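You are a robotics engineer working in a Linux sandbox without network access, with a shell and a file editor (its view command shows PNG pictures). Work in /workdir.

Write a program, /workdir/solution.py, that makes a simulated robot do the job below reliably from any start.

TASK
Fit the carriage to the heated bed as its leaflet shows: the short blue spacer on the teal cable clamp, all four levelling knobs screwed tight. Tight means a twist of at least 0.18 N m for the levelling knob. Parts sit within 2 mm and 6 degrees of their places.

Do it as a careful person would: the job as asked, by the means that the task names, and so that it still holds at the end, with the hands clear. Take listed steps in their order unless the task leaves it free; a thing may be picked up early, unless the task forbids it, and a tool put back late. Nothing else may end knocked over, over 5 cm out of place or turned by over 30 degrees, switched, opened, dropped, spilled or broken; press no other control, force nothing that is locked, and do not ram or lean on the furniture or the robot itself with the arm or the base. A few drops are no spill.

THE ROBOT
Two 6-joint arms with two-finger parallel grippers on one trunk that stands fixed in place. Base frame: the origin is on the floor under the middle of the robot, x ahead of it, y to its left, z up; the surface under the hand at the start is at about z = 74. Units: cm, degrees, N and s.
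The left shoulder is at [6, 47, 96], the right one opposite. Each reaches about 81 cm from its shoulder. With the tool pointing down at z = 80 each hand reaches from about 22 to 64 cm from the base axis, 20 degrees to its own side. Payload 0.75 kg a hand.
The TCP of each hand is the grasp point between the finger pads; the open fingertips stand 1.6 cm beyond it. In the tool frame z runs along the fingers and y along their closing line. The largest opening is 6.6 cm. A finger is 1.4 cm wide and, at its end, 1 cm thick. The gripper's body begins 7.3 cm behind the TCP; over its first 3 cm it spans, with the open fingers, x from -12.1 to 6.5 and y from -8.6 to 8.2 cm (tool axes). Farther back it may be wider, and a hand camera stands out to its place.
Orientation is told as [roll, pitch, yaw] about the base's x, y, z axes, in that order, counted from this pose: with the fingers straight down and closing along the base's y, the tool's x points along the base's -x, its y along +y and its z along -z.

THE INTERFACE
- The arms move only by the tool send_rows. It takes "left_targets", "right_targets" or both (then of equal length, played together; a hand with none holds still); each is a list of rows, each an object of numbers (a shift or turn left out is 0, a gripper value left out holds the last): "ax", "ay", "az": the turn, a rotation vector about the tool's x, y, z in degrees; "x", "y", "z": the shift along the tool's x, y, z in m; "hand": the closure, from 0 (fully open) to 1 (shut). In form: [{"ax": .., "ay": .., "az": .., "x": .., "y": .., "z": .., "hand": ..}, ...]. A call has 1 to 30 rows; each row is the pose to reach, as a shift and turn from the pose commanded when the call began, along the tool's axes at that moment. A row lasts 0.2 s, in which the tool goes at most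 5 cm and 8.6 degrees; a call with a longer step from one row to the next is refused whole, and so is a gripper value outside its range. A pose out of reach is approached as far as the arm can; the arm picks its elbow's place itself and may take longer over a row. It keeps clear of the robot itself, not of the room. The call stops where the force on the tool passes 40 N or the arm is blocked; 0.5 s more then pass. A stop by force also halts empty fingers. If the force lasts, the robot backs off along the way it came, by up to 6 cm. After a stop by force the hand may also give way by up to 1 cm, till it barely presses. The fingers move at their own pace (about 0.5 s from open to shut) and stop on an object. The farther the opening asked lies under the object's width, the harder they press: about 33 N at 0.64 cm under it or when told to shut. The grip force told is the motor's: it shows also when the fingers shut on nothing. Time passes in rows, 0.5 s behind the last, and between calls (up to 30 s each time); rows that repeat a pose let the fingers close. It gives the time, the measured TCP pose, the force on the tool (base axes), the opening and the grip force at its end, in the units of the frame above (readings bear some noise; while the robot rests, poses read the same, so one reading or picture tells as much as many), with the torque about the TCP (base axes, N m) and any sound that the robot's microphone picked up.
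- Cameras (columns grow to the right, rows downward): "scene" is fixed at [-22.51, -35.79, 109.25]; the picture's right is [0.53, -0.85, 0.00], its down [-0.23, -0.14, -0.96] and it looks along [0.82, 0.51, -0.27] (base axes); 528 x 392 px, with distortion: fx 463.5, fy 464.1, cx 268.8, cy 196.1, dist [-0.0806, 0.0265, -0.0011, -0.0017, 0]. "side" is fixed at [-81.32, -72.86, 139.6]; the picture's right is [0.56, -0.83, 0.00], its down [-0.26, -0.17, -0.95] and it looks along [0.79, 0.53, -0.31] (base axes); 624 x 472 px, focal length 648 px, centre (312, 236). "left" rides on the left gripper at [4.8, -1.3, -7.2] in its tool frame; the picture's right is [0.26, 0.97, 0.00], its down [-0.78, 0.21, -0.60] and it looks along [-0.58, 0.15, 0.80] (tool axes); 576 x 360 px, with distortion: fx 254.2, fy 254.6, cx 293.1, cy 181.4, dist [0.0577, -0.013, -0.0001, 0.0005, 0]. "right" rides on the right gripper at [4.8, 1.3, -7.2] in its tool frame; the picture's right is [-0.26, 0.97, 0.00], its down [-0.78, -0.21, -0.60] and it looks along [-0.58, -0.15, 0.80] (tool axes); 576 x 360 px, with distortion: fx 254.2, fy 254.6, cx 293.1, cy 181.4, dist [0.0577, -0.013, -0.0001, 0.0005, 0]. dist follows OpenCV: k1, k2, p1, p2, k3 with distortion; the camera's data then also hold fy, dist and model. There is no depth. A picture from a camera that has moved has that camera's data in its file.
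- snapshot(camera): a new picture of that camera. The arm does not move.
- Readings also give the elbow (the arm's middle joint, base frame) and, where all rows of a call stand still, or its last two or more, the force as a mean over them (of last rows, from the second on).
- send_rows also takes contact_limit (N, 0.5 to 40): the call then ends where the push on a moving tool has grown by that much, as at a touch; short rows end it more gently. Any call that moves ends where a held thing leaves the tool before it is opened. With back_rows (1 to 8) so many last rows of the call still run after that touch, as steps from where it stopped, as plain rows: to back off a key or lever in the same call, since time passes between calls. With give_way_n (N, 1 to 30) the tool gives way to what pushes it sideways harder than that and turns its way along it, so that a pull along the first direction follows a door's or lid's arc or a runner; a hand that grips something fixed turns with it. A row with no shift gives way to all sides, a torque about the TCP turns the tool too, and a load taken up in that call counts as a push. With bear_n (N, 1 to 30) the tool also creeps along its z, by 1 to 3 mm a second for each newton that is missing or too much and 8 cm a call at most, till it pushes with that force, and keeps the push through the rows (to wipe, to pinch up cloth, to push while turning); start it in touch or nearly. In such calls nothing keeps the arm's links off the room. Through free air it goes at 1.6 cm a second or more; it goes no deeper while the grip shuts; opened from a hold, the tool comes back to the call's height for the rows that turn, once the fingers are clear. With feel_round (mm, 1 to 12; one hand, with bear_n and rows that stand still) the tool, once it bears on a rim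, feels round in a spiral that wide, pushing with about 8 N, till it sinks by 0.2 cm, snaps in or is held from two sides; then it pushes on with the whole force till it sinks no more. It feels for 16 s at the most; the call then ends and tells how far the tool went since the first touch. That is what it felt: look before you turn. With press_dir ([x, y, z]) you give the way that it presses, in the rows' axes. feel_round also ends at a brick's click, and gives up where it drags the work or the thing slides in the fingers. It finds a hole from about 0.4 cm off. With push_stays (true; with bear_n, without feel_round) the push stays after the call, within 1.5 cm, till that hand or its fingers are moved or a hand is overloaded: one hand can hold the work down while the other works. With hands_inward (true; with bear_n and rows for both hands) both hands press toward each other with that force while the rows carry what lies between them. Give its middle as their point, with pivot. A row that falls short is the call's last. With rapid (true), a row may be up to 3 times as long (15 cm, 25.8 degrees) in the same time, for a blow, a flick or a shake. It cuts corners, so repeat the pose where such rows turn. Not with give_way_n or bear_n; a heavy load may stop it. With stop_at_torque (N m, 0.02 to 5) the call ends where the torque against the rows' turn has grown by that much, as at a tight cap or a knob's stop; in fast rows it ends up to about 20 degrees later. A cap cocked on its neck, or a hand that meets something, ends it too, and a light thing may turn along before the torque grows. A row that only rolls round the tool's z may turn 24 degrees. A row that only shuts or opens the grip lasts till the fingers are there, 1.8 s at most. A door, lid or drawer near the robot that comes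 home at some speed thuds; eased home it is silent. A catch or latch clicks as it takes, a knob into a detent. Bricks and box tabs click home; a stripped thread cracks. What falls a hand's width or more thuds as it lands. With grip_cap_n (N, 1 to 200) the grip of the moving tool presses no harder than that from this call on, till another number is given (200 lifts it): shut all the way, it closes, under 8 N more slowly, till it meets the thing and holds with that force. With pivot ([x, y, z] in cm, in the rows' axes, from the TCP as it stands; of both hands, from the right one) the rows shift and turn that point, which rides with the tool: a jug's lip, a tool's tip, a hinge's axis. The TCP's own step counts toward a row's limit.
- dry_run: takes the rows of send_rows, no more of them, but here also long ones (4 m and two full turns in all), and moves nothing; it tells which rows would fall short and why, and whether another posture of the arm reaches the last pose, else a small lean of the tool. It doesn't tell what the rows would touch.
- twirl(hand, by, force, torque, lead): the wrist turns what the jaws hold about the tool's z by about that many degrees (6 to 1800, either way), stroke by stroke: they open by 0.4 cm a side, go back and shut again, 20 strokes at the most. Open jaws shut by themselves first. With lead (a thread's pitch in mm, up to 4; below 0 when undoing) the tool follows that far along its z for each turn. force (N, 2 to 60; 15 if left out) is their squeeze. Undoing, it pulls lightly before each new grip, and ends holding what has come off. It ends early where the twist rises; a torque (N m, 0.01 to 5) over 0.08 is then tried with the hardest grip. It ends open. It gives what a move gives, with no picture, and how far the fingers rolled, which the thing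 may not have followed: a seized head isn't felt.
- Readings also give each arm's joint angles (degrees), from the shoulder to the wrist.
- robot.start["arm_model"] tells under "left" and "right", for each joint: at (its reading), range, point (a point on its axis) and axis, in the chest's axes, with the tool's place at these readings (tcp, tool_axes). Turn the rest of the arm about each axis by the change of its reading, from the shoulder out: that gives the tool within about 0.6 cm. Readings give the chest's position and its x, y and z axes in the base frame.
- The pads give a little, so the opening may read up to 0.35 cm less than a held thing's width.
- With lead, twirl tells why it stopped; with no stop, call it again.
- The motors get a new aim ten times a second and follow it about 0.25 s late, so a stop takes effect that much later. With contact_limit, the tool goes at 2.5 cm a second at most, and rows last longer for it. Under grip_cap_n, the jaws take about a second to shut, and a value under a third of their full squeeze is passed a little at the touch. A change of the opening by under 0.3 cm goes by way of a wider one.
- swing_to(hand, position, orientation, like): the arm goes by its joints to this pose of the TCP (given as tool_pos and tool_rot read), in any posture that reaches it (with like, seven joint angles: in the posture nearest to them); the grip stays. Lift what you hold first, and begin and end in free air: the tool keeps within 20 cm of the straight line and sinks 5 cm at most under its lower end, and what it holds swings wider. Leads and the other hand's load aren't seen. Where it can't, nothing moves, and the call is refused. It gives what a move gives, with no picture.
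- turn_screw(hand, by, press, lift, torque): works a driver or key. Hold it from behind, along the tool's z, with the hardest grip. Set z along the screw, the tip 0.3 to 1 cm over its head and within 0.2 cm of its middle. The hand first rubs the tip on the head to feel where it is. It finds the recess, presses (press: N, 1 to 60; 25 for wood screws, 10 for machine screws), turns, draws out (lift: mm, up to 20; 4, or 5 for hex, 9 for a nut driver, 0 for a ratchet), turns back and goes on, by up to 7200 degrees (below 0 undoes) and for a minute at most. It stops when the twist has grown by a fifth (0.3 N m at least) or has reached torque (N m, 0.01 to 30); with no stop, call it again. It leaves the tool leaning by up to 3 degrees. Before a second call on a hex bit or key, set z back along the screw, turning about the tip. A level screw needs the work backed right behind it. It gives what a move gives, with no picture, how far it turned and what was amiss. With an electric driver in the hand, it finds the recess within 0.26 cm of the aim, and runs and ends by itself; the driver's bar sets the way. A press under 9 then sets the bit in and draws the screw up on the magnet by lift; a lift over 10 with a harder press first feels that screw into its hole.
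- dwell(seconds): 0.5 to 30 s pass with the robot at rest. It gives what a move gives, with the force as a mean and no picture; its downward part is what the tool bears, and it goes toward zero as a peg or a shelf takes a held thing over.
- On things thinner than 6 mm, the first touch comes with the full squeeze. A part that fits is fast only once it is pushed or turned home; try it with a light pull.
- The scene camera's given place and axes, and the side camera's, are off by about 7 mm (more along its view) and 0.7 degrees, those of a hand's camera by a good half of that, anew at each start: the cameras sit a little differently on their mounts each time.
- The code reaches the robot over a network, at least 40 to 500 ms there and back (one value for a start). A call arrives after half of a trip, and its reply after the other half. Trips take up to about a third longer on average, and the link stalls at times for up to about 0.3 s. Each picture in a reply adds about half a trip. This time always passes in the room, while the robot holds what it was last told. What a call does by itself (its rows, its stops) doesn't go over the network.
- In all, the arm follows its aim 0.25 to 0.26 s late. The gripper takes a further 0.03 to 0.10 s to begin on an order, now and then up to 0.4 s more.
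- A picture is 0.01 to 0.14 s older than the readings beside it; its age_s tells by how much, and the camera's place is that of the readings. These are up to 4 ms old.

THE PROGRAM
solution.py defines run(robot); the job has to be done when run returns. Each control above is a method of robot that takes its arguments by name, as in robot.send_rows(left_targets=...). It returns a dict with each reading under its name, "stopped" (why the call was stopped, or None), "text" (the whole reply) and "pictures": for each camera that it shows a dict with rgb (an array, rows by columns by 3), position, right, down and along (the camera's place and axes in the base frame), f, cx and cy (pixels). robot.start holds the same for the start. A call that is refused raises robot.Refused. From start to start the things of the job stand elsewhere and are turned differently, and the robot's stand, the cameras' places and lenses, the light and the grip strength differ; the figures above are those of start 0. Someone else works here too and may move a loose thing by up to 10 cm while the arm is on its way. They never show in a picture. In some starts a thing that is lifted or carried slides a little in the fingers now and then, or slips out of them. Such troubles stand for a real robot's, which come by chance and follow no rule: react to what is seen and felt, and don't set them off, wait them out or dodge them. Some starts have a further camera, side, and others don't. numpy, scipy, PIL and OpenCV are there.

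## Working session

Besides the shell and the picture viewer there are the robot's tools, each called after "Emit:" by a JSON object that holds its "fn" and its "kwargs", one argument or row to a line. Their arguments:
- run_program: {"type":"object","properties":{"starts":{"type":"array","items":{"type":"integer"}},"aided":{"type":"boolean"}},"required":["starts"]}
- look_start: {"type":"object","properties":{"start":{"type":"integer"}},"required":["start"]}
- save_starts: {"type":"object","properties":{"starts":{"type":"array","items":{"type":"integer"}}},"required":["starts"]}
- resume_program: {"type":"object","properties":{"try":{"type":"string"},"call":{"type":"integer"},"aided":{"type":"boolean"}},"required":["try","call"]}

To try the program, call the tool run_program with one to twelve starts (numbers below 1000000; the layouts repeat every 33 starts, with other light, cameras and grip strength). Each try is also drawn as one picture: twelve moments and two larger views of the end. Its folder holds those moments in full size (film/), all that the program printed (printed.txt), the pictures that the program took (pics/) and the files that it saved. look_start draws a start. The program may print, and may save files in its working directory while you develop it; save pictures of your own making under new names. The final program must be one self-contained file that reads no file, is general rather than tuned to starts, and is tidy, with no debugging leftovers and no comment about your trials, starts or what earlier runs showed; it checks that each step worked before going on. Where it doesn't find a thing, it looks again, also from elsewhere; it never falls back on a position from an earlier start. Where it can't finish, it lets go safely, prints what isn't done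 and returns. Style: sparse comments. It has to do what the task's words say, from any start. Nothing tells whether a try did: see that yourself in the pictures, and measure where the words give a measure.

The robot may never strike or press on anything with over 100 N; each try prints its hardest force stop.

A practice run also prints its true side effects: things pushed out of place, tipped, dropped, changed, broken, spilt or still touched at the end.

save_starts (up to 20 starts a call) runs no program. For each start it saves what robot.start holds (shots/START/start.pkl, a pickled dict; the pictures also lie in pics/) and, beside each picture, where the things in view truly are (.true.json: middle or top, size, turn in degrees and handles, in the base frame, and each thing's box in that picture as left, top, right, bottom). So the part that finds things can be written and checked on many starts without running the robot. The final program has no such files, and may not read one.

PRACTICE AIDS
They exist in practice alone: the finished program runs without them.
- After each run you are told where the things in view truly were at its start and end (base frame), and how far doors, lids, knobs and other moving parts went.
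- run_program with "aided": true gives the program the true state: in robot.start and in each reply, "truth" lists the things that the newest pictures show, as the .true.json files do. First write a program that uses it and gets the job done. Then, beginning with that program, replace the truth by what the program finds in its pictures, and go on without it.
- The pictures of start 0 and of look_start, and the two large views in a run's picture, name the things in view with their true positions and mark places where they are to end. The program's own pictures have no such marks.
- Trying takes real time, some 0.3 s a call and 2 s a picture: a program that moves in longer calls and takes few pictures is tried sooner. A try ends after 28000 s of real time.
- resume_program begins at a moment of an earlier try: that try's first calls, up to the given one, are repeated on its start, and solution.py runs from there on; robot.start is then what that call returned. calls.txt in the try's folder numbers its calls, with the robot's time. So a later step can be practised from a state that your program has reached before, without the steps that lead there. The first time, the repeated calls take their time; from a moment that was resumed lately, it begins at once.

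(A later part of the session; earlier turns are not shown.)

```bash
cd /workdir; cat src/h_job.py; cat dev/main.py dev/note.py dev/build.py dev/n.sh
```

```text
# ---------------------------------------------------------------- the job

PITCH, KNOB_CAUGHT = 0.07, 2.64
ROLL_LIMIT = 163


class Job(Bench):

    # ---- planning

    def stage(self):
        return STAGE + DECK * UP * any(t.kind is CARRIAGE for t in self.fitted)

    def stance(self, arm, kind, held, foot, reach=WORK_REACH, blocks=()):
        """Cost and bed-frame pose of the best way to stand a held part on a point of the bed."""
        places = np.array([ON_SCREWS @ pose(rotation=turn(UP, a)) for a in (0, 180)]
                          if kind is CARRIAGE else stances(kind, held, foot))
        tools = self.rig.bed @ places @ inverse(held)
        eyes = (places @ inverse(held) @ inverse(arm.hand))[:, :3, 3]
        costs = strain(arm, tools, reach) + norm(eyes[:, :2]) / 4 + 8 * ramp(eyes[:, 2] - places[:, 2, 3], 7, 3) ** 2
        costs += squeeze(clearance(tools, gripper_points(kind.opening), blocks))
        k = cheapest(arm, tools, costs)
        return (np.inf, None) if k is None else (costs[k], places[k])

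    def destination(self, arm, kind, held, screws, blocks=()):
        """Cost, pose and screw for a held part; the screw is None where it has to be set down first."""
        if kind is CARRIAGE:
            return *self.stance(arm, kind, held, None, blocks=blocks), 0
        lean = lean_of(held)
        cost, place = self.stance(arm, kind, held, self.stage(), PICK_REACH, blocks)
        options = [(cost / 2 + 14 + max(-32 - lean, lean - 42, 0) / 3, place, None)]
        if kind is KNOB and abs(lean) < 6 and abs(held[0, 3]) < 0.3:
            held = pose(held[:3, 3], TOOL_DOWN)
        elif kind is KNOB or not -33 < lean < 36:
            screws = []
        for screw in screws:
            options.append((*self.stance(arm, kind, held, SCREWS[screw] + SCREW_TOP * UP, blocks=blocks), screw))
        return min(options, key=lambda option: option[0])

    def plan(self, thing, screws):
        """Cost, arm and in-hand pose of the best way to pick a thing up."""
        kind, blocks = thing.kind, self.blocks(but=thing)
        tools, leans = grasps(thing)
        tools[:, 2, 3] -= self.height_error(thing, blocks)
        room = squeeze(clearance(tools, gripper_points(kind.opening), blocks)) + 1.5 * (np.arange(len(tools)) % 2)
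        tools[:, 2, 3] += self.height_error(thing, blocks)
        best = (np.inf, None, None)
        for arm in self.rig.arms:
            costs = strain(arm, tools, PICK_REACH) + room + 2 * (arm is not self.working)
            for lean in sorted(set(leans), key=lambda lean: costs[leans == lean].min()):
                k = cheapest(arm, tools, np.where((leans == lean) & (costs < best[0]), costs, np.inf))
                if k is not None:
                    held = inverse(tools[k]) @ thing.pose
                    cost = costs[k] + self.destination(arm, kind, kind.squared(held), screws)[0]
                    best = min(best, (cost, arm, held), key=lambda option: option[0])
        return best

    def height_error(self, thing, blocks):
        """How far a thing that lies flat seems to be above what bears it."""
        if thing.kind is CARRIAGE or 0.1 < thing.pose[2, 2] < 0.99:
            return 0
        foot = pose(thing.place - thing.kind.rise(thing.pose[:3, 2]) * UP)
        return np.clip(clearance(foot[None], np.zeros((1, 3)), blocks)[0] / 3, -1, 1)

    def choose(self, kind, screws):
        for lookouts in (LOOKOUTS, MORE_LOOKOUTS):
            if not any(t.kind is kind for t in self.loose):
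                self.survey(lookouts, kind)
        options = []
        for thing in [t for t in self.loose if t.kind is kind]:
            cost, arm, _ = self.plan(thing, screws)
            x, y, _ = carry(inverse(self.home), thing.place)
            options.append((min(cost, 60) + 40 * (x > 21.5) + np.hypot(x + 8, y + 3) / 6, arm, thing))
        if not options:
            raise Trouble(f"no {kind.name} was found")
        _, arm, thing = min(options, key=lambda option: option[0])
        return arm or self.nearer(thing.place), thing

    # ---- handling

    def pick(self, arm, thing, held):
        kind = thing.kind
        self.use(arm)
        self.travel(arm, shifted(thing.pose @ inverse(held), 4.5 * UP), gap=kind.opening, rest=0)
        arm.approach(shifted(thing.pose @ inverse(held), 2.4 * UP))
        view = self.snap(arm)
        fit = kind.fit(view, inverse(view.camera), thing.pose, spread([0.4, 0.4, 0.25], 2))
        note("hover", kind.name, fit.pose[:3, 3] - thing.place, fit.hits, fit.share, "lean", lean_of(held), arm.side)  #D
        if fit.share < 0.45:
            thing.range = 20
            self.notice(view)
            raise Trouble(f"the {kind.name} is no longer there")
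        thing.pose = fit.pose if kind is CARRIAGE else pose(fit.pose[:3, 3], thing.pose[:3, :3])
        goal = thing.pose @ inverse(held)
        for _ in range(3):
            miss = arm.approach(goal, 2.4, free=False)[:3]
            note("at", miss @ goal[:3, :3], felt(arm))  #D
            if (np.abs(miss @ goal[:3, :3]) < (0.17, 0.35, 0.25)).all():
                break
            arm.slack.learn(APPROACH_WAY, arm.aimed - arm.q, APPROACH_WAY * (miss[2] < 0.1))
        held = inverse(arm.tool) @ thing.pose
        held[1, 3] = 0
        if abs(arm.fingers(0) - kind.width + 0.15) > 0.45:
            raise Trouble(f"the {kind.name} wasn't caught ({arm.gap:.2f} cm)")
        self.loose.remove(thing)
        self.held = Thing(kind, kind.squared(held))
        arm.lift(4)
        self.snap(arm)
        note("picked", held, self.held.pose, self.held.fit.hits, self.held.fit.share, felt(arm))  #D

    def fetch(self, kind, screws):
        """Gets a part into a hand that can fit it: the arm, the part's pose there, and its screw."""
        arm, thing = self.choose(kind, screws)
        for _ in range(4):
            self.inspect(arm, thing)
            cost, arm, held = self.plan(thing, screws)
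            note("plan", kind.name, float(cost), arm and arm.side, held)  #D
            if arm is None:
                raise Trouble(f"there is no way to take hold of a {kind.name}")
            self.pick(arm, thing, held)
            cost, place, screw = self.destination(arm, kind, self.held.pose, screws, self.blocks())
            note("destination", float(cost), place, screw)  #D
            if place is None:
                raise Trouble(f"the {kind.name} can't be brought to the bed")
            if screw is not None:
                return arm, place, screw
            thing = self.set_down(arm, place)
            arm = self.plan(thing, screws)[1] or arm
        raise Trouble(f"no good hold on a {kind.name} was found")

    def tool_for(self, place):
        held = self.held.pose
        if self.held.kind is KNOB and abs(lean_of(held)) < 6:
            held = pose(held[:3, 3], TOOL_DOWN)
        return self.rig.bed @ place @ inverse(held)

    def offset(self, arm, place):
        """How far the held thing is from a place: sideways, at the worst of its holes, and upward."""
        holes = SCREWS if self.held.kind is CARRIAGE else -self.held.kind.height / 2 * UP[None]
        miss = carry(inverse(self.rig.bed) @ arm.tool @ self.held.pose, holes) - carry(place, holes)
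        note("   offset", miss.mean(0), norm(miss[:, :2]).max(), miss[:, 2] if len(miss) > 1 else "", "held", self.held.pose[:3, 3], lean_of(self.held.pose), self.held.fit.hits, self.held.fit.share, "bed", self.rig.fit.hits, self.rig.fit.share, "F", np.array(arm.reply[arm.side + "_contact_force"]), truth(self.held.kind.name, arm.tool[:3, 3]), truth("heated bed", arm.tool[:3, 3]))  #D
        return norm(miss[:, :2]).max(), miss[:, 2]

    def bring(self, arm, place):
        self.travel(arm, shifted(self.tool_for(place), 2.0 * UP))
        self.sight(arm)

    def align(self, arm, place, tolerance):
        """Holds the thing just over a place; gives its height there."""
        for attempt in range(8):
            arm.approach(shifted(self.tool_for(place), HOVER * UP))
            self.sight(arm)
            aside, above = self.offset(arm, place)
            if aside < tolerance * (1 + 0.12 * attempt) and np.abs(above - HOVER).max() < 0.3:
                return above.mean()
        raise Trouble(f"the {self.held.kind.name} couldn't be brought over its place")

    def let_go(self, arm, place):
        thing = Thing(self.held.kind, self.rig.bed @ place)
        arm.ease()
        arm.fingers(thing.kind.opening)
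        self.held = None
        self.loose.append(thing)
        arm.lift(3.5)
        return thing

    def set_down(self, arm, place):
        self.bring(arm, place)
        arm.sink(self.align(arm, place, 0.3) + 0.1)
        self.rig.loosen(0.05, 0.3)
        thing = self.let_go(arm, place)
        thing.pose = pose(thing.place)
        return thing

    def lower(self, arm, place, push, least, tolerance):
        """Brings the held thing down over the screws' tips till it has gone on by `least`."""
        self.bring(arm, place)
        for _ in range(5):
            arm.sink(self.align(arm, place, tolerance) + push)
            self.rig.loosen(0.1, 0.5)
            self.sight(arm)
            aside, above = self.offset(arm, place)
            if above.max() < -least and aside < 0.25:
                return
            note("not on")  #D
        raise Trouble(f"the {self.held.kind.name} didn't go on")

    def confirm(self, arm, thing, seat):
        """Checks in a picture that a part sits in its place."""
        self.rig.loosen(0.1, 0.5)
        self.fitted.append(Thing(thing.kind, seat))
        self.loose.remove(thing)
        view = self.sight(arm)
        fit = thing.kind.fit(view, inverse(view.camera) @ self.rig.bed, seat, spread(0.2, 2))
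        miss = fit.pose[:3, 3] - seat[:3, 3]
        note("confirm", thing.kind.name, miss, fit.hits, fit.share, truth(thing.kind.name, thing.place), truth("heated bed", thing.place))  #D
        if fit.share < 0.45 or norm(miss) > 0.3:
            self.fitted.pop()
            self.notice(view)
            raise Trouble(f"the {thing.kind.name} isn't in its place")

    def free_screws(self, *kinds):
        taken = [t.place for t in self.fitted if t.kind in kinds]
        return [k for k, screw in enumerate(SCREWS) if all(norm((place - screw)[:2]) > 1 for place in taken)]

    # ---- the leaflet's steps

    def fit_spacer(self, kind):
        screws = [k for k in self.free_screws(TALL, SHORT) if (k == 0) == (kind is SHORT)]
        arm, place, screw = self.fetch(kind, screws)
        self.lower(arm, place, 0.85, 0.4, 0.08)
        thing = self.let_go(arm, place)
        self.confirm(arm, thing, pose(SCREWS[screw] + (SPACER_TOP - kind.height / 2) * UP))

    def fit_carriage(self, kind):
        arm, seat, _ = self.fetch(kind, [])
        self.lower(arm, shifted(seat, (SCREW_TOP - SPACER_TOP) * UP), 1.0, 0.5, 0.1)
        self.confirm(arm, self.let_go(arm, seat), seat)
        self.rig.model = assembled_model()

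    def fit_knob(self, kind):
        arm, place, screw = self.fetch(kind, self.within_reach(self.free_screws(KNOB)))
        self.lower(arm, place, 0.55, 0.1, 0.09)
        self.tighten(arm, place)
        seat = pose(SCREWS[screw] + (DECK + kind.height / 2) * UP)
        self.confirm(arm, self.let_go(arm, seat), seat)

    def tighten(self, arm, place):
        """Screws the held knob down, stroke by stroke, till it resists."""
        arm.ease()
        turned, free_run = 0, (KNOB_CAUGHT - DECK) / PITCH * 360 - 600
        while turned < free_run + 1800:
            start, late = arm.q[5], turned + arm.q[5] + ROLL_LIMIT > free_run
            ended = not arm.roll(arm.aimed[5] + ROLL_LIMIT, 12 if late else 23.5, 0.45 * late, stop_at_torque=0.13)
            turned += start - arm.q[5]
            note("stroke", float(turned), arm.twist, arm.tool[:3, 3], felt(arm), truth("knob", arm.tool[:3, 3]), truth("heated bed", arm.tool[:3, 3]))  #D
            if ended and self.firm(arm):
                return
            if arm.q[5] < 25 - ROLL_LIMIT:
                arm.ease()
                arm.roll(arm.aimed[5] - ROLL_LIMIT, gap=KNOB.width + 0.9)
                if abs(arm.gap - KNOB.width + 0.2) > 0.4:
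                    raise Trouble("the knob came off its screw")
        raise Trouble("a knob didn't get tight")

    def firm(self, arm):
        """Turns on in small steps, pressing the bed down; True once the twist is ample."""
        arm.ease()
        arm.roll(0, press=0.5)
        for _ in range(8):
            if arm.aimed[5] < -ROLL_LIMIT - 3:
                break
            arm.roll(5)
            note("firm", arm.twist, arm.q[5], arm.aimed[5], felt(arm), truth("knob", arm.tool[:3, 3]), truth("heated bed", arm.tool[:3, 3]))  #D
            if arm.twist > 0.42:
                return True
        arm.ease()
        return False

    # ---- shifting the bed

    def served(self, shifts, screws):
        """For each shift of the bed, which screws one upright hand can reach, along with the stage."""
        def reaches(arm, point, limit):
            return arm.chain.stretch(upright(carry(self.rig.bed, point + 4.5 * UP), 0) + moves) < limit

        moves = np.zeros((len(shifts), 4, 4))
        moves[:, :3, 3] = shifts
        borne = [carry(inverse(self.home), carry(self.rig.bed, SCREWS[k]) + shifts)[:, 0] > -13 for k in screws]
        return np.transpose([on & np.any([reaches(arm, SCREWS[k], WORK_REACH - 0.4) & reaches(arm, STAGE, PICK_REACH - 0.7)
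                                          for arm in self.rig.arms], 0) for k, on in zip(screws, borne)])

    def within_reach(self, screws):
        """The screws whose knobs can be fitted now; slides the bed where there are none."""
        for _ in range(3):
            now = self.served(np.zeros((1, 3)), screws)[0]
            if now.any():
                return [k for k, served in zip(screws, now) if served]
            places = carry(self.home, grid(np.arange(-11.5, 1, 0.5), np.arange(-9, 4.1, 0.5), [0]))
            shifts = (places - self.rig.bed[:3, 3]) * (1, 1, 0)
            doubt = grid((-0.9, 0.9), (-0.9, 0.9), [0])
            count = np.all([self.served(shifts + d, screws) for d in doubt], 0).sum(1)
            costs = norm(shifts) - 30 * (count > 0) - 3 * count
            for thing in self.loose:
                costs += 8 * (np.abs(thing.place - places)[:, :2].max(1) < PLATE_HALF + 2.3)
            self.slide(shifted(self.rig.bed, shifts[costs.argmin()]))
        raise Trouble("a screw is out of reach")

    def slide(self, goal):
        """Slides the bed over the board by the carriage's belt block."""
        carriage = next(t for t in self.fitted if t.kind is CARRIAGE)
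        tools = grasps(Thing(CARRIAGE, self.rig.bed @ carriage.pose))[0][::2]
        ends = goal @ inverse(self.rig.bed) @ tools
        room = squeeze(clearance(tools, gripper_points(CARRIAGE.opening), self.blocks(but=carriage)))
        options = []
        for arm in self.rig.arms:
            costs = strain(arm, tools, PICK_REACH - 0.5) + strain(arm, ends, PICK_REACH - 0.5) + room
            k = cheapest(arm, tools, costs)
            if k is not None:
                options.append((costs[k], arm, inverse(self.rig.bed) @ tools[k]))
        if not options:
            raise Trouble("the bed can't be shifted")
        _, arm, grasp = min(options, key=lambda option: option[0])
        note("slide", goal[:3, 3] - self.rig.bed[:3, 3], arm.side, grasp)  #D
        self.use(arm)
        self.travel(arm, shifted(self.rig.bed @ grasp, 3.5 * UP), gap=CARRIAGE.opening)
        self.sight(arm)
        arm.approach(self.rig.bed @ grasp, 2.4, free=False)
        if abs(arm.fingers(0) - CARRIAGE.width + 0.15) > 0.45:
            raise Trouble("the belt block wasn't caught")
        grasp = inverse(self.rig.bed) @ arm.tool
        arm.move(goal @ grasp, step=0.5)
        moved = arm.tool @ inverse(grasp)
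        self.rig.bed = pose((*moved[:2, 3], goal[2, 3]), turn(UP, heading(moved[:, 0]) - heading(goal[:, 0])) @ goal[:3, :3])
        self.rig.loosen(0.4, 2)
        arm.ease()
        arm.fingers(CARRIAGE.opening)
        arm.lift(4)
        self.sight(arm)
        note("slid", self.rig.bed[:3, 3] - goal[:3, 3], truth("heated bed", goal[:3, 3]))  #D

    # ---- the whole

    def recover(self):
        """Frees the hand after a mishap and finds the bed again."""
        arm, held = self.working, self.held
        if held and arm.gap > held.kind.width - 0.6:
            arm.lift(2)
            place = self.stance(arm, held.kind, held.pose, self.stage(), PICK_REACH, self.blocks())[1]
            self.set_down(arm, place)
        self.held = None
        arm.fingers(min(arm.gap + 1.6, FULL_GAP))
        arm.lift(3)
        self.rig.loosen(0.3, 1)
        if not self.look(arm, self.rig.bed[:3, 3], 0, 9, 13).on_bed:
            self.find_bed(arm)

    def work(self):
        steps = ((TALL, self.fit_spacer), (SHORT, self.fit_spacer),
                 (CARRIAGE, self.fit_carriage), (KNOB, self.fit_knob))
        for kind, step in steps:
            mishaps = 0
            while sum(t.kind is kind for t in self.fitted) < COUNTS[kind]:
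                checkpoint(self, kind.name)  #D
                try:
                    step(kind)
                except Trouble as trouble:
                    note("TROUBLE", trouble)  #D
                    mishaps += 1
                    if mishaps > 3:
                        raise
                    self.recover()
        away = difference(self.rig.bed, self.home)
        if norm(away[:2]) > 2.5 or abs(away[5]) > 12 * DEG:
            self.slide(self.home)
        self.park(self.working)
def run(robot):
    import os,json,traceback
    cfg=json.load(open('/workdir/dev/resume.json')) if robot.start['t']>0 else None
    robot=Log(robot,cfg['call'] if cfg else 0); job=Job(robot)
    try:
        if cfg: restore(job,'/workdir/runs/%s/cp_%04d.pkl'%(cfg['try'],cfg['call']))
        else: job.calibrate(); job.survey(LOOKOUTS)
        job.work(); note('DONE')
    except Exception: note('FAILED',traceback.format_exc())
    note('cpu',time.process_time())
import pickle, time, sys
np.set_printoptions(suppress=True,precision=2,linewidth=250)
LOG=None
class Log:
    def __init__(s,robot,n=0):
        global LOG; LOG=s
        s.r=robot; s.start=robot.start; s.Refused=robot.Refused; s.f=open('log.pkl','wb'); s.notes=open('notes.txt','w'); s.n=n; s.t=0; s.truth=[]; s.put('start',{},robot.start)
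    def put(s,n,kw,r):
        s.t=r.get('t',s.t); s.last=r
        if r.get('truth'): s.truth=r['truth']
        pickle.dump((n,kw,r),s.f); s.f.flush()
    def __getattr__(s,n):
        def f(**kw):
            r=getattr(s.r,n)(**kw); s.n+=1; s.put(n,kw,r); return r
        return f
def fmt(x):
    if isinstance(x,float): return '%.2f'%x
    if isinstance(x,np.ndarray) and x.shape==(4,4): return '<%s z%s y%.0f>'%(x[:3,3].round(2),x[:3,2].round(2),heading(x[:3,0]))
    return str(x)
def note(*a):
    print('%4d %4.0f'%(LOG.n,LOG.t) if LOG else '',*map(fmt,a),flush=True,file=LOG.notes if LOG else sys.stdout)
def truth(name,near):
    ts=[t for t in (LOG.truth if LOG else []) if name in t['name'] and 'kit' not in t['name'] and 'leaflet' not in t['name']]
    if not ts: return ''
    t=min(ts,key=lambda t:norm(np.array(t['centre'])[:2]-near[:2]))
    return 'TRUE %s y%.0f t%.0f'%(t['centre'],t['yaw'],t['tilt'])
def felt(a):
    r=a.reply; s=a.side
    return 'F%s T%s gap%.2f %s'%(r[s+'_contact_force'],r[s+'_wrist_torque'],a.gap,[x for x in r['text'].split('\n') if not x.startswith(('left_','right_','chest','t:')) and 'allow a turn' not in x] or '')
def checkpoint(job,tag):
    if LOG is None: return
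    robots=[a.robot for a in job.rig.arms]
    state=dict(arms=[{k:v for k,v in vars(a).items() if k not in('robot','reply')} for a in job.rig.arms],rig={k:getattr(job.rig,k) for k in('bed','doubt','prior')},
      job={k:v for k,v in vars(job).items() if k not in('rig','loose','fitted','held','working')},
      loose=[(t.kind.name,t.pose,vars(t).get('range')) for t in job.loose],fitted=[(t.kind.name,t.pose) for t in job.fitted],working=job.working and job.working.side)
    for a in state['arms']: a['chain']=vars(a['chain']); a['slack']=vars(a['slack'])
    pickle.dump(state,open('cp_%04d.pkl'%LOG.n,'wb')); note('CHECKPOINT',tag)
def restore(job,path):
    st=pickle.load(open(path,'rb')); kinds={k.name:k for k in(TALL,SHORT,KNOB,CARRIAGE)}
    for a,d in zip(job.rig.arms,st['arms']):
        vars(a.chain).update(d.pop('chain')); vars(a.slack).update(d.pop('slack')); vars(a).update(d)
    vars(job.rig).update(st['rig']); vars(job).update(st['job'])
    job.loose=[Thing(kinds[n],T) for n,T,r in st['loose']]
    for t,(n,T,r) in zip(job.loose,st['loose']): t.range=r
    job.fitted=[Thing(kinds[n],T) for n,T in st['fitted']]
    job.working=st['working'] and getattr(job.rig,st['working'])
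    if any(t.kind is CARRIAGE for t in job.fitted): job.rig.model=assembled_model()
import sys,glob,os,re
os.chdir('/workdir')
final='--final' in sys.argv
text=''.join(open(f).read() for f in sorted(glob.glob('src/*.py')))
open('dev/sol.py','w').write(text+'\n\n'+open('dev/note.py').read())
if final:
    text=''.join(l for l in text.splitlines(True) if not l.rstrip().endswith('#D'))
else:
    for f in ['dev/note.py']+sys.argv[1:]:
        text+='\n\n'+open(f).read()
open('solution.py','w').write(text)
compile(text,'solution.py','exec'); print(len(text.split('\n')),'lines')
#!/bin/bash
# compact view of notes
f=/workdir/runs/$1/notes.txt; [ -f $f ] || f=/workdir/runs/$1/printed.txt
sed 's/\. / /g; s/\.\]/]/g; s/  */ /g; s/\[ /[/g; s/ \]/]/g; s/TRUE/T/g; s/, /,/g; s/\b0\.\([0-9]\)/.\1/g; s/tall spacer/tall/g; s/levelling knob/knob/g' $f
```

```bash
cd /workdir; ls runs | tail -8; ls runs/017*; bash dev/n.sh $(ls runs | grep ^017 | sed -n 2p) | cut -c1-230 | grep -v "^$" | sed -n 20,140p
```

```text
015_start2
015_start3
015_start4
016_start1
017_start0
017_start1
017_start25
017_start7
runs/017_start0:
calls.txt
cp_0036.pkl
cp_0063.pkl
cp_0071.pkl
cp_0106.pkl
cp_0135.pkl
film
film.png
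log.pkl
pics
printed.txt
solution.py

runs/017_start1:
calls.txt
cp_0036.pkl
film
film.png
log.pkl
pics
printed.txt
solution.py

runs/017_start25:
calls.txt
cp_0036.pkl
cp_0070.pkl
cp_0102.pkl
cp_0135.pkl
film
film.png
log.pkl
pics
printed.txt
solution.py

runs/017_start7:
calls.txt
cp_0036.pkl
cp_0071.pkl
cp_0131.pkl
cp_0191.pkl
cp_0217.pkl
cp_0270.pkl
film
film.png
log.pkl
pics
printed.txt
solution.py
 41 100 plan tall 33.43 left <[.39 0 1.57] z[.77 -0 -.64] y-0>
 45 113 hover tall [.03 -.12 .18] 59 .84 lean -50.00 left
 46 118 at [.03 .08 .01] F[2.4,-1.5,2.9] T[.04,.21,-.08] gap3.12 
 49 121 picked <[.35 0 1.57] z[.77 0 -.64] y0> <[.44 -0 1.45] z[.76 0 -.65] y180> 26 .79 F[6.8,-5.0,-5.5] T[-.13,-.22,.1] gap1.44 
 49 121 destination inf None None
 49 121 TROUBLE the tall can't be brought to the bed
 50 124 FAILED Traceback (most recent call last):
 File "solution.py",line 1713,in work
 step(kind)
 ~~~~^^^^^^
 File "solution.py",line 1577,in fit_spacer
 arm,place,screw = self.fetch(kind,screws)
 ~~~~~~~~~~^^^^^^^^^^^^^^
 File "solution.py",line 1491,in fetch
 raise Trouble(f"the {kind.name} can't be brought to the bed")
<run_path>.Trouble: the tall can't be brought to the bed
During handling of the above exception,another exception occurred:
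Traceback (most recent call last):
 File "solution.py",line 1782,in run
 job.work(); note('DONE')
 ~~~~~~~~^^
 File "solution.py",line 1719,in work
 self.recover()
 ~~~~~~~~~~~~^^
 File "solution.py",line 1697,in recover
 self.set_down(arm,place)
 ~~~~~~~~~~~~~^^^^^^^^^^^^
 File "solution.py",line 1535,in set_down
 self.bring(arm,place)
 ~~~~~~~~~~^^^^^^^^^^^^
 File "solution.py",line 1512,in bring
 self.travel(arm,shifted(self.tool_for(place),2.0 * UP))
 ~~~~~~~~~~~~~^^^^^^^
 File "solution.py",line 1502,in tool_for
 return self.rig.bed @ place @ inverse(held)
 ~~~~~~~~~~~~~^~~~~~~
ValueError: matmul: Input operand 1 does not have enough dimensions (has 0,gufunc core with signature (n?,k),(k,m?)->(n?,m?) requires 1)
 50 124 cpu 14.29
```

```bash
cd /workdir; bash dev/n.sh 017_start7 | cut -c1-215 | grep -v "^$" | sed -n 20,135p
```

```text
 41 88 plan tall 1.69 left <[.39 -0 1] z[0 0 -1] y60>
 44 96 hover tall [.06 .01 .1] 65 .93 lean -.00 left
 45 100 at [0 -.06 -.03] F[1.2,.7,2.5] T[.11,.18,-.02] gap3.10 
 48 103 picked <[.39 0 1.03] z[-0 -0 -1] y60> <[.34 .01 .93] z[.03 0 -1] y180> 21 .84 F[-1.0,.7,-5.5] T[-.04,-.18,.01] gap1.46 
 48 103 destination 1.70 <[-6 7.2 3.75] z[0 0 1] y80> 3
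 53 115 offset [.21 .17 .38] .27 held [.35 0 .91] -2.25 22 .88 bed 144 .97 F [2.1 -1.5 3.1] T [35.8,8.0,79.3] y59 t2 T [41.9,.5,76.5] y-90 t0
 55 119 offset [.09 .02 .16] .09 held [.35 -0 .9] -2.47 23 .92 bed 137 .99 F [.3 -.2 3.7] T [35.6,7.9,79.1] y59 t3 T [41.9,.5,76.5] y-90 t0
 57 121 offset [.06 -.09 .05] .11 held [.36 -0 .89] -2.47 23 .92 bed 135 .99 F [-2.5 3.3 15.7] T [35.6,7.7,78.9] y59 t3 T [41.9,.5,76.5] y-90 t0
 57 121 not on
 59 124 offset [.1 -.02 .31] .10 held [.35 -0 .91] -2.26 21 .84 bed 139 .99 F [2.4 -3 3.8] T [35.7,7.8,79.2] y59 t3 T [41.9,.5,76.5] y-90 t0
 61 128 offset [.11 -.04 .4] .11 held [.35 -.01 .91] -2.30 21 .84 bed 143 .99 F [2 -2 3.1] T [35.7,7.8,79.3] y59 t3 T [41.9,.5,76.5] y-90 t0
 63 131 offset [.12 -.06 .31] .13 held [.36 -0 .89] -2.53 22 .88 bed 141 .99 F [1.2 -1.5 4.3] T [35.7,7.8,79.2] y59 t3 T [41.9,.5,76.5] y-90 t0
 65 135 offset [.06 -.07 .31] .09 held [.36 -0 .88] -2.61 22 .88 bed 138 .99 F [1.9 -1.6 2.7] T [35.6,7.8,79.2] y59 t3 T [41.9,.5,76.5] y-90 t0
 67 137 offset [-.01 -.08 -.75] .08 held [.36 -0 .89] -2.52 22 .88 bed 114 .99 F [1.5 -2.2 2.8] T [35.6,7.7,78.1] y59 t3 T [41.9,.5,76.5] y-90 t0
 71 141 confirm tall [-.07 -.05 .13] 59 .84 T [35.5,7.7,76.2] y60 t0 T [41.9,.5,76.5] y-90 t0
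 71 141 CHECKPOINT tall
 76 153 inspect tall <[58.3 8.36 75.87] z[-.03 -.01 1] y0> [.99 .58 .58 .34 .37 .55 .62] T [58.1,8.5,75.7] y-60 t0
 76 153 plan tall 5.43 left <[.39 -0 1.22] z[-.44 0 -.9] y147>
 79 161 hover tall [-.08 -.11 -.06] 62 .89 lean 26.00 left
 80 165 at [.15 -.03 .06] F[-.5,2.0,4.0] T[.11,.17,.0] gap3.17 
 83 168 picked <[.23 0 1.16] z[-.43 -0 -.9] y148> <[.2 .01 1.13] z[-.41 0 -.91] y180> 21 .88 F[4.9,-4.5,-4.6] T[.05,.01,-.01] gap1.49 
 83 168 destination 3.38 <[-6 -7.2 3.75] z[0 0 1] y-100> 2
 87 176 offset [.21 .09 .21] .23 held [.22 .03 1.1] 23.70 25 1.00 bed 120 .92 F [2.9 -2 3.5] T [35.8,-6.6,79.2] y-129 t2 T [41.9,.5,76.5] y-90 t0
 89 179 offset [.15 .11 .09] .19 held [.21 .04 1.11] 23.88 25 1.00 bed 123 .93 F [2.5 -2.9 2.7] T [35.7,-6.6,79.1] y-129 t2 T [41.9,.5,76.5] y-90 t0
 91 183 offset [.05 .1 .21] .12 held [.22 .04 1.11] 23.97 25 1.00 bed 121 .93 F [-1.6 3.8 2.2] T [35.6,-6.6,79.3] y-130 t2 T [41.9,.5,76.5] y-90 t0
 93 186 offset [.18 .07 .41] .19 held [.21 .04 1.11] 23.91 25 1.00 bed 119 .92 F [2.3 -2.8 3.2] T [35.8,-6.6,79.4] y-130 t2 T [41.9,.5,76.5] y-90 t0
 95 190 offset [.1 .09 .32] .14 held [.21 .03 1.11] 23.91 25 1.00 bed 122 .95 F [2.3 -2.9 2.7] T [35.7,-6.6,79.4] y-130 t2 T [41.9,.5,76.5] y-90 t0
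 97 193 offset [.09 .14 .27] .17 held [.21 .04 1.11] 23.90 25 1.00 bed 122 .93 F [2.2 -.8 2.5] T [35.7,-6.5,79.3] y-129 t2 T [41.9,.5,76.5] y-90 t0
 99 196 offset [.06 .04 .33] .08 held [.21 .04 1.11] 23.91 25 1.00 bed 121 .95 F [.7 -.5 3.7] T [35.6,-6.6,79.4] y-130 t2 T [41.9,.5,76.5] y-90 t0
 101 199 offset [.02 -.11 -.13] .11 held [.21 .03 1.11] 23.82 25 1.00 bed 120 .96 F [-2.1 4 8.6] T [35.6,-6.8,78.9] y-130 t2 T [41.9,.5,76.5] y-90 t0
 101 199 not on
 103 202 offset [.12 .06 .39] .14 held [.22 .03 1.12] 23.93 25 1.00 bed 124 .96 F [2.1 -1.8 3.3] T [35.7,-6.6,79.4] y-102 t2 T [41.9,.5,76.5] y-90 t0
 105 206 offset [-.03 .22 .01] .22 held [.21 .03 1.14] 24.12 25 1.00 bed 127 .96 F [-6.5 9.9 3.6] T [35.6,-6.4,79.1] y-102 t2 T [41.9,.5,76.5] y-90 t0
 107 209 offset [.08 .1 .26] .13 held [.22 .03 1.12] 23.94 25 1.00 bed 124 .95 F [1.1 -.6 2.5] T [35.7,-6.5,79.3] y-102 t2 T [41.9,.5,76.5] y-90 t0
 109 213 offset [.13 .05 .41] .14 held [.22 .03 1.12] 23.82 25 1.00 bed 121 .95 F [2 -3 3.4] T [35.7,-6.6,79.5] y-102 t2 T [41.9,.5,76.5] y-90 t0
 111 216 offset [.14 .1 .29] .17 held [.22 .03 1.11] 23.86 25 1.00 bed 125 .96 F [.4 -.4 2.9] T [35.7,-6.5,79.3] y-102 t2 T [41.9,.5,76.5] y-90 t0
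 113 219 offset [-0 .15 .17] .15 held [.23 .03 1.1] 23.66 25 1.00 bed 126 .96 F [-1.9 3.2 2.7] T [35.6,-6.5,79.2] y-102 t2 T [41.9,.5,76.5] y-90 t0
 115 223 offset [.11 .04 .28] .12 held [.22 .03 1.12] 23.76 24 1.00 bed 124 .96 F [2.4 -2.4 2.4] T [35.7,-6.6,79.3] y-102 t2 T [41.9,.5,76.5] y-90 t0
 117 225 offset [.15 -.05 -0] .16 held [.21 .03 1.13] 23.99 23 1.00 bed 123 .95 F [-.6 3.1 12] T [35.8,-6.7,79.0] y-102 t2 T [41.9,.5,76.5] y-90 t0
 117 225 not on
 119 228 offset [.03 -.02 .44] .04 held [.22 .03 1.12] 23.95 24 1.00 bed 121 .96 F [2.1 -2.1 2] T [35.7,-6.7,79.5] y-103 t2 T [41.9,.5,76.5] y-90 t0
 121 231 offset [-.01 -.15 -.17] .15 held [.22 .03 1.12] 23.99 23 1.00 bed 121 .98 F [-.7 2.5 9.7] T [35.6,-6.8,78.9] y-102 t1 T [41.9,.5,76.5] y-90 t0
 121 231 not on
 123 234 offset [.05 -.13 .26] .14 held [.22 .03 1.11] 23.88 23 1.00 bed 101 .81 F [-3 3.9 1.9] T [35.7,-6.6,79.2] y-102 t2 T [42.0,.8,76.5] y-91 t0
 125 238 offset [-.04 .04 .27] .06 held [.22 .03 1.12] 23.98 23 1.00 bed 119 .93 F [-.9 1.8 2.2] T [35.6,-6.4,79.3] y-103 t2 T [42.0,.8,76.5] y-91 t0
 127 240 offset [-.04 -.05 -1.03] .06 held [.21 .02 1.12] 23.99 22 .96 bed 120 .98 F [-2.5 3.8 3.2] T [35.5,-6.4,78.0] y-103 t2 T [42.0,.8,76.5] y-91 t0
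 131 244 confirm tall [-.09 -.01 .05] 53 .76 T [35.4,-6.3,76.2] y-103 t0 T [42.0,.8,76.5] y-91 t0
 131 244 CHECKPOINT tall
 137 259 inspect tall <[39.88 34.02 75.64] z[-0 -.01 1] y0> [1 .49 .55 .5 .46 .5 .49] T [39.5,34.3,75.7] y-125 t0
 137 259 plan tall 9.24 left <[.39 0 1.26] z[-.53 0 -.85] y162>
 143 282 hover tall [-.11 -.1 .01] 62 .89 lean 32.00 left
 144 286 at [-.04 .04 -.11] F[.6,.8,4.1] T[.06,.23,-.01] gap3.19 
 147 291 picked <[.43 0 1.38] z[-.53 0 -.85] y163> <[.29 .01 1.2] z[-.53 0 -.85] y180> 17 1.00 F[-.1,-4.1,-2.6] T[.06,-.15,.09] gap1.45 
 147 291 destination 6.75 <[6 -7.2 3.75] z[0 0 1] y-60> 1
 155 314 offset [.06 .12 .01] .13 held [.3 .01 1.21] 31.87 17 1.00 bed 75 .96 F [1.7 -2.2 3.5] T [47.5,-6.3,79.0] y-170 t1 T [42.0,.8,76.5] y-91 t0
 157 318 offset [.07 .13 .11] .14 held [.3 .01 1.21] 31.70 17 1.00 bed 75 .96 F [2.6 -2.2 3.3] T [47.6,-6.3,79.1] y-169 t1 T [42.0,.8,76.5] y-91 t0
 159 321 offset [-.05 .08 -.05] .09 held [.3 .01 1.21] 31.95 17 1.00 bed 77 .96 F [-5.5 6.1 3] T [47.4,-6.3,78.9] y-169 t1 T [42.0,.8,76.5] y-91 t0
 161 324 offset [.03 .04 .28] .05 held [.3 .01 1.21] 32.04 17 1.00 bed 72 .95 F [1.8 -.4 3.7] T [47.5,-6.4,79.3] y-169 t1 T [42.0,.8,76.5] y-91 t0
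 163 327 offset [.06 -.08 -.09] .10 held [.3 .01 1.21] 32.28 17 1.00 bed 75 .96 F [-5.4 6.7 9.2] T [47.6,-6.5,78.9] y-169 t1 T [42.0,.8,76.5] y-91 t0
 163 327 not on
 165 330 offset [.02 .09 .13] .09 held [.3 .01 1.21] 32.28 17 1.00 bed 76 .96 F [-1.5 1.8 3] T [47.5,-6.3,79.1] y-169 t1 T [42.0,.8,76.5] y-91 t0
 167 334 offset [.04 .09 .3] .10 held [.3 .01 1.21] 32.15 17 1.00 bed 73 .96 F [.3 1 2.8] T [47.6,-6.3,79.3] y-169 t1 T [42.0,.8,76.5] y-91 t0
 169 337 offset [.08 -.03 .48] .08 held [.3 .01 1.2] 32.38 17 1.00 bed 69 .96 F [1.6 -3.5 3] T [47.6,-6.4,79.5] y-169 t1 T [42.0,.8,76.5] y-91 t0
 171 340 offset [.08 -.1 -.12] .13 held [.3 .01 1.21] 32.37 17 1.00 bed 74 .95 F [-14 18 12.8] T [47.6,-6.5,78.9] y-169 t1 T [42.0,.8,76.5] y-91 t0
 171 340 not on
 173 343 offset [-.02 -.04 .12] .05 held [.3 .01 1.21] 32.50 17 1.00 bed 74 .96 F [-4 4 2.7] T [47.5,-6.4,79.1] y-169 t1 T [42.0,.9,76.5] y-90 t0
 175 345 offset [.03 -.14 -.06] .14 held [.3 .01 1.2] 32.60 17 1.00 bed 74 .95 F [-2.2 4.1 10.4] T [47.6,-6.5,78.9] y-169 t1 T [42.0,.9,76.5] y-90 t0
 175 345 not on
 177 349 offset [.02 -.13 .29] .14 held [.3 .01 1.21] 32.49 17 1.00 bed 67 .92 F [1.7 -1 3.5] T [47.7,-6.4,79.3] y-169 t1 T [42.1,1.0,76.5] y-90 t0
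 179 352 offset [.1 -.01 .42] .10 held [.3 .01 1.21] 32.65 17 1.00 bed 70 .96 F [2.5 -2.9 2.4] T [47.8,-6.2,79.4] y-168 t1 T [42.1,1.0,76.5] y-90 t0
 181 355 offset [-.02 -.04 .4] .05 held [.3 .01 1.2] 32.66 17 1.00 bed 69 .95 F [1.6 -3.6 3.1] T [47.7,-6.2,79.4] y-168 t1 T [42.1,1.0,76.5] y-90 t0
 183 358 offset [-.01 -.07 -.93] .07 held [.3 .01 1.21] 32.64 17 1.00 bed 78 .94 F [1.8 -2.8 2.2] T [47.7,-6.2,78.1] y-168 t1 T [42.1,1.0,76.5] y-90 t0
 187 362 sight first 49 1.00
 187 362 TROUBLE the bed isn't to be seen
 191 368 CHECKPOINT short spacer
 196 380 inspect short spacer <[54.45 9.61 75.34] z[-.03 0 1] y0> [.92 .71 .57 .5 .68 .67 .52] T [54.2,10.0,75.4] y114 t0
 196 380 plan short spacer 2.46 left <[.39 0 1.46] z[-.31 -0 -.95] y164>
 199 388 hover short spacer [.01 -.05 -.02] 49 .79 lean 18.00 left
 200 392 at [-.01 -.07 -.06] F[-.3,.1,3.0] T[.15,.14,.06] gap3.17 
 203 396 picked <[.4 0 1.52] z[-.31 -0 -.95] y164> <[.31 .03 1.36] z[-.28 0 -.96] y180> 22 .85 F[-.1,.4,-6.3] T[-.09,-.16,-.06] gap1.47 
 203 396 destination 1.54 <[6 7.2 3.45] z[0 0 1] y20> 0
 207 402 offset [.01 -.11 .41] .11 held [.27 .02 1.45] 15.67 25 .93 bed 104 .95 F [1.9 -1.7 3.6] T [47.6,8.1,79.2] y153 t2 T [42.1,1.0,76.5] y-90 t0
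 209 406 offset [.1 0 .34] .10 held [.27 .02 1.45] 15.77 25 .93 bed 101 .96 F [2.6 -1.5 4.3] T [47.7,8.2,79.1] y153 t2 T [42.1,1.0,76.5] y-90 t0
 211 409 offset [.08 0 .29] .08 held [.27 .02 1.45] 15.79 25 .93 bed 103 .97 F [1.9 -2.1 2.5] T [47.7,8.2,79.1] y153 t2 T [42.1,1.0,76.5] y-90 t0
 213 411 offset [.08 -0 -.8] .08 held [.26 .03 1.46] 16.01 23 .85 bed 100 .95 F [2.5 -1.2 3.2] T [47.6,8.2,78.0] y153 t2 T [42.1,1.0,76.5] y-90 t0
 217 415 confirm short spacer [-.01 -0 .05] 41 .66 T [47.7,8.2,76.5] y152 t0 T [42.1,1.0,76.5] y-90 t0
 217 415 CHECKPOINT carriage
 224 431 inspect carriage <[39.34 -21.43 77.17] z[0 -0 1] y169> [.95] T [39.2,-21.1,76.9] y-101 t0
 224 431 plan carriage 3.13 right <[.39 0 1.16] z[.34 0 -.94] y90>
 227 440 hover carriage [.2 -.09 -.06] 145 .91 lean -20.00 right
 228 444 at [-.03 .1 .17] F[-1.8,-2.1,3.5] T[-.02,.01,-.06] gap6.21 
 231 447 picked <[.42 0 .99] z[.34 .01 -.94] y90> <[.46 .04 1.07] z[.34 0 -.94] y90> 102 .93 F[-1.3,-.3,-6.6] T[.12,-.19,.01] gap4.35 
 231 447 destination 2.15 <[0 0 3.1] z[0 0 1] y0> 0
 236 458 offset [-.08 .06 .04] .12 [-.06 -0 .13 .08] held [.41 .04 1.39] -20.56 110 1.00 bed 94 .90 F [0 -.3 2.2] T [41.6,1.1,79.2] y90 t1 T [42.1,1.0,76.5] y-90 t0
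 238 462 offset [-.11 .27 .38] .29 [.39 .37 .37 .39] held [.41 .04 1.39] -20.56 110 1.00 bed 83 .89 F [1.7 1.6 1.8] T [41.6,1.3,79.5] y90 t0 T [42.1,1.0,76.5] y-90 t0
 240 465 offset [-.17 .14 .15] .23 [.05 .15 .24 .15] held [.41 .04 1.39] -20.55 110 1.00 bed 83 .86 F [-2.7 -3.8 1.3] T [41.5,1.1,79.3] y90 t1 T [42.1,1.0,76.5] y-90 t0
 242 469 offset [-.1 .26 .38] .28 [.38 .36 .38 .4] held [.41 .04 1.39] -20.54 110 1.00 bed 84 .90 F [1.8 1.7 2] T [41.6,1.3,79.5] y90 t0 T [42.1,1.0,76.5] y-90 t0
 244 472 offset [.07 .23 .35] .25 [.36 .32 .34 .38] held [.41 .04 1.39] -20.53 110 1.00 bed 80 .87 F [2.5 2.6 2] T [41.7,1.3,79.5] y90 t0 T [42.1,1.0,76.5] y-90 t0
 246 476 offset [.02 .26 .28] .27 [.3 .26 .26 .31] held [.41 .04 1.39] -20.53 110 1.00 bed 83 .90 F [2.4 .9 1.9] T [41.7,1.3,79.4] y90 t0 T [42.1,1.0,76.5] y-90 t0
 248 479 offset [-.19 .29 .42] .36 [.44 .4 .41 .45] held [.41 .04 1.39] -20.52 110 1.00 bed 81 .88 F [1.5 2.3 2.7] T [41.5,1.3,79.6] y90 t0 T [42.1,1.0,76.5] y-90 t0
 250 482 offset [-.16 .21 .38] .27 [.34 .33 .42 .42] held [.41 .04 1.39] -20.50 110 1.00 bed 78 .87 F [-1.6 -.9 1.2] T [41.5,1.2,79.5] y90 t1 T [42.1,1.0,76.5] y-90 t0
 250 482 TROUBLE the carriage couldn't be brought over its place
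 255 489 offset [.07 .3 1.13] .34 [1.12 1.16 1.14 1.1] held [.41 .04 1.39] -21.08 110 1.00 bed 80 .90 F [-6.8 -10 9.4] T [41.7,1.3,79.2] y90 t0 T [42.1,1.0,76.5] y-90 t0
 257 492 offset [.09 .36 1.12] .38 [1.11 1.15 1.14 1.1] held [.4 .04 1.39] -21.55 110 1.00 bed 83 .90 F [2.2 -2.3 14.7] T [41.7,1.4,79.2] y90 t0 T [42.1,1.0,76.5] y-90 t0
 259 496 offset [-.03 .06 .08] .08 [.06 .1 .1 .06] held [.1 .05 1.86] -21.62 114 1.00 bed 101 .91 F [-2.9 -5.8 8.3] T [41.6,1.1,78.2] y90 t0 T [42.1,1.0,76.5] y-90 t0
 270 514 CHECKPOINT carriage
 275 524 inspect carriage <[41.95 .66 78.49] z[0 -0 1] y-0> [.96] T [41.6,1.1,78.2] y90 t0
 275 524 plan carriage 3.85 right <[.39 0 1.17] z[.34 -0 -.94] y90>
 279 534 hover carriage [-.03 .23 -.03] 160 .99 lean -20.00 right
 280 538 at [-.06 -.09 .06] F[-.6,.2,3.5] T[-.14,.14,.12] gap6.18 
 283 541 picked <[.45 0 1.1] z[.34 -0 -.94] y90> <[.23 .03 1.02] z[.34 -0 -.94] y90> 110 1.00 F[.4,1.2,-6.0] T[.15,-.11,-.04] gap4.37 
 283 541 destination 2.18 <[0 0 3.1] z[0 0 1] y0> 0
 287 547 offset [-.14 .26 .19] .30 [.14 .19 .25 .19] held [.23 .03 1.02] -19.97 110 1.00 bed 86 .91 F [2.2 1.7 1.4] T [41.8,1.1,79.4] y90 t0 T [41.9,.9,76.5] y-90 t0
 289 550 offset [-.05 .21 .22] .22 [.23 .17 .22 .27] held [.23 .03 1.02] -19.95 110 1.00 bed 85 .89 F [2 1.8 1.8] T [41.9,1.1,79.4] y90 t1 T [41.9,.9,76.5] y-90 t0
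 291 554 offset [-.02 .28 .33] .28 [.33 .3 .32 .35] held [.23 .03 1.02] -19.96 109 .99 bed 89 .94 F [2.7 1.4 2.8] T [41.9,1.2,79.5] y90 t0 T [41.9,.9,76.5] y-90 t0
 293 557 offset [-.19 .26 .21] .33 [.21 .17 .22 .26] held [.23 .03 1.02] -19.95 110 1.00 bed 84 .90 F [1.9 1.2 1.5] T [41.8,1.1,79.4] y90 t1 T [41.9,.9,76.5] y-90 t0
```

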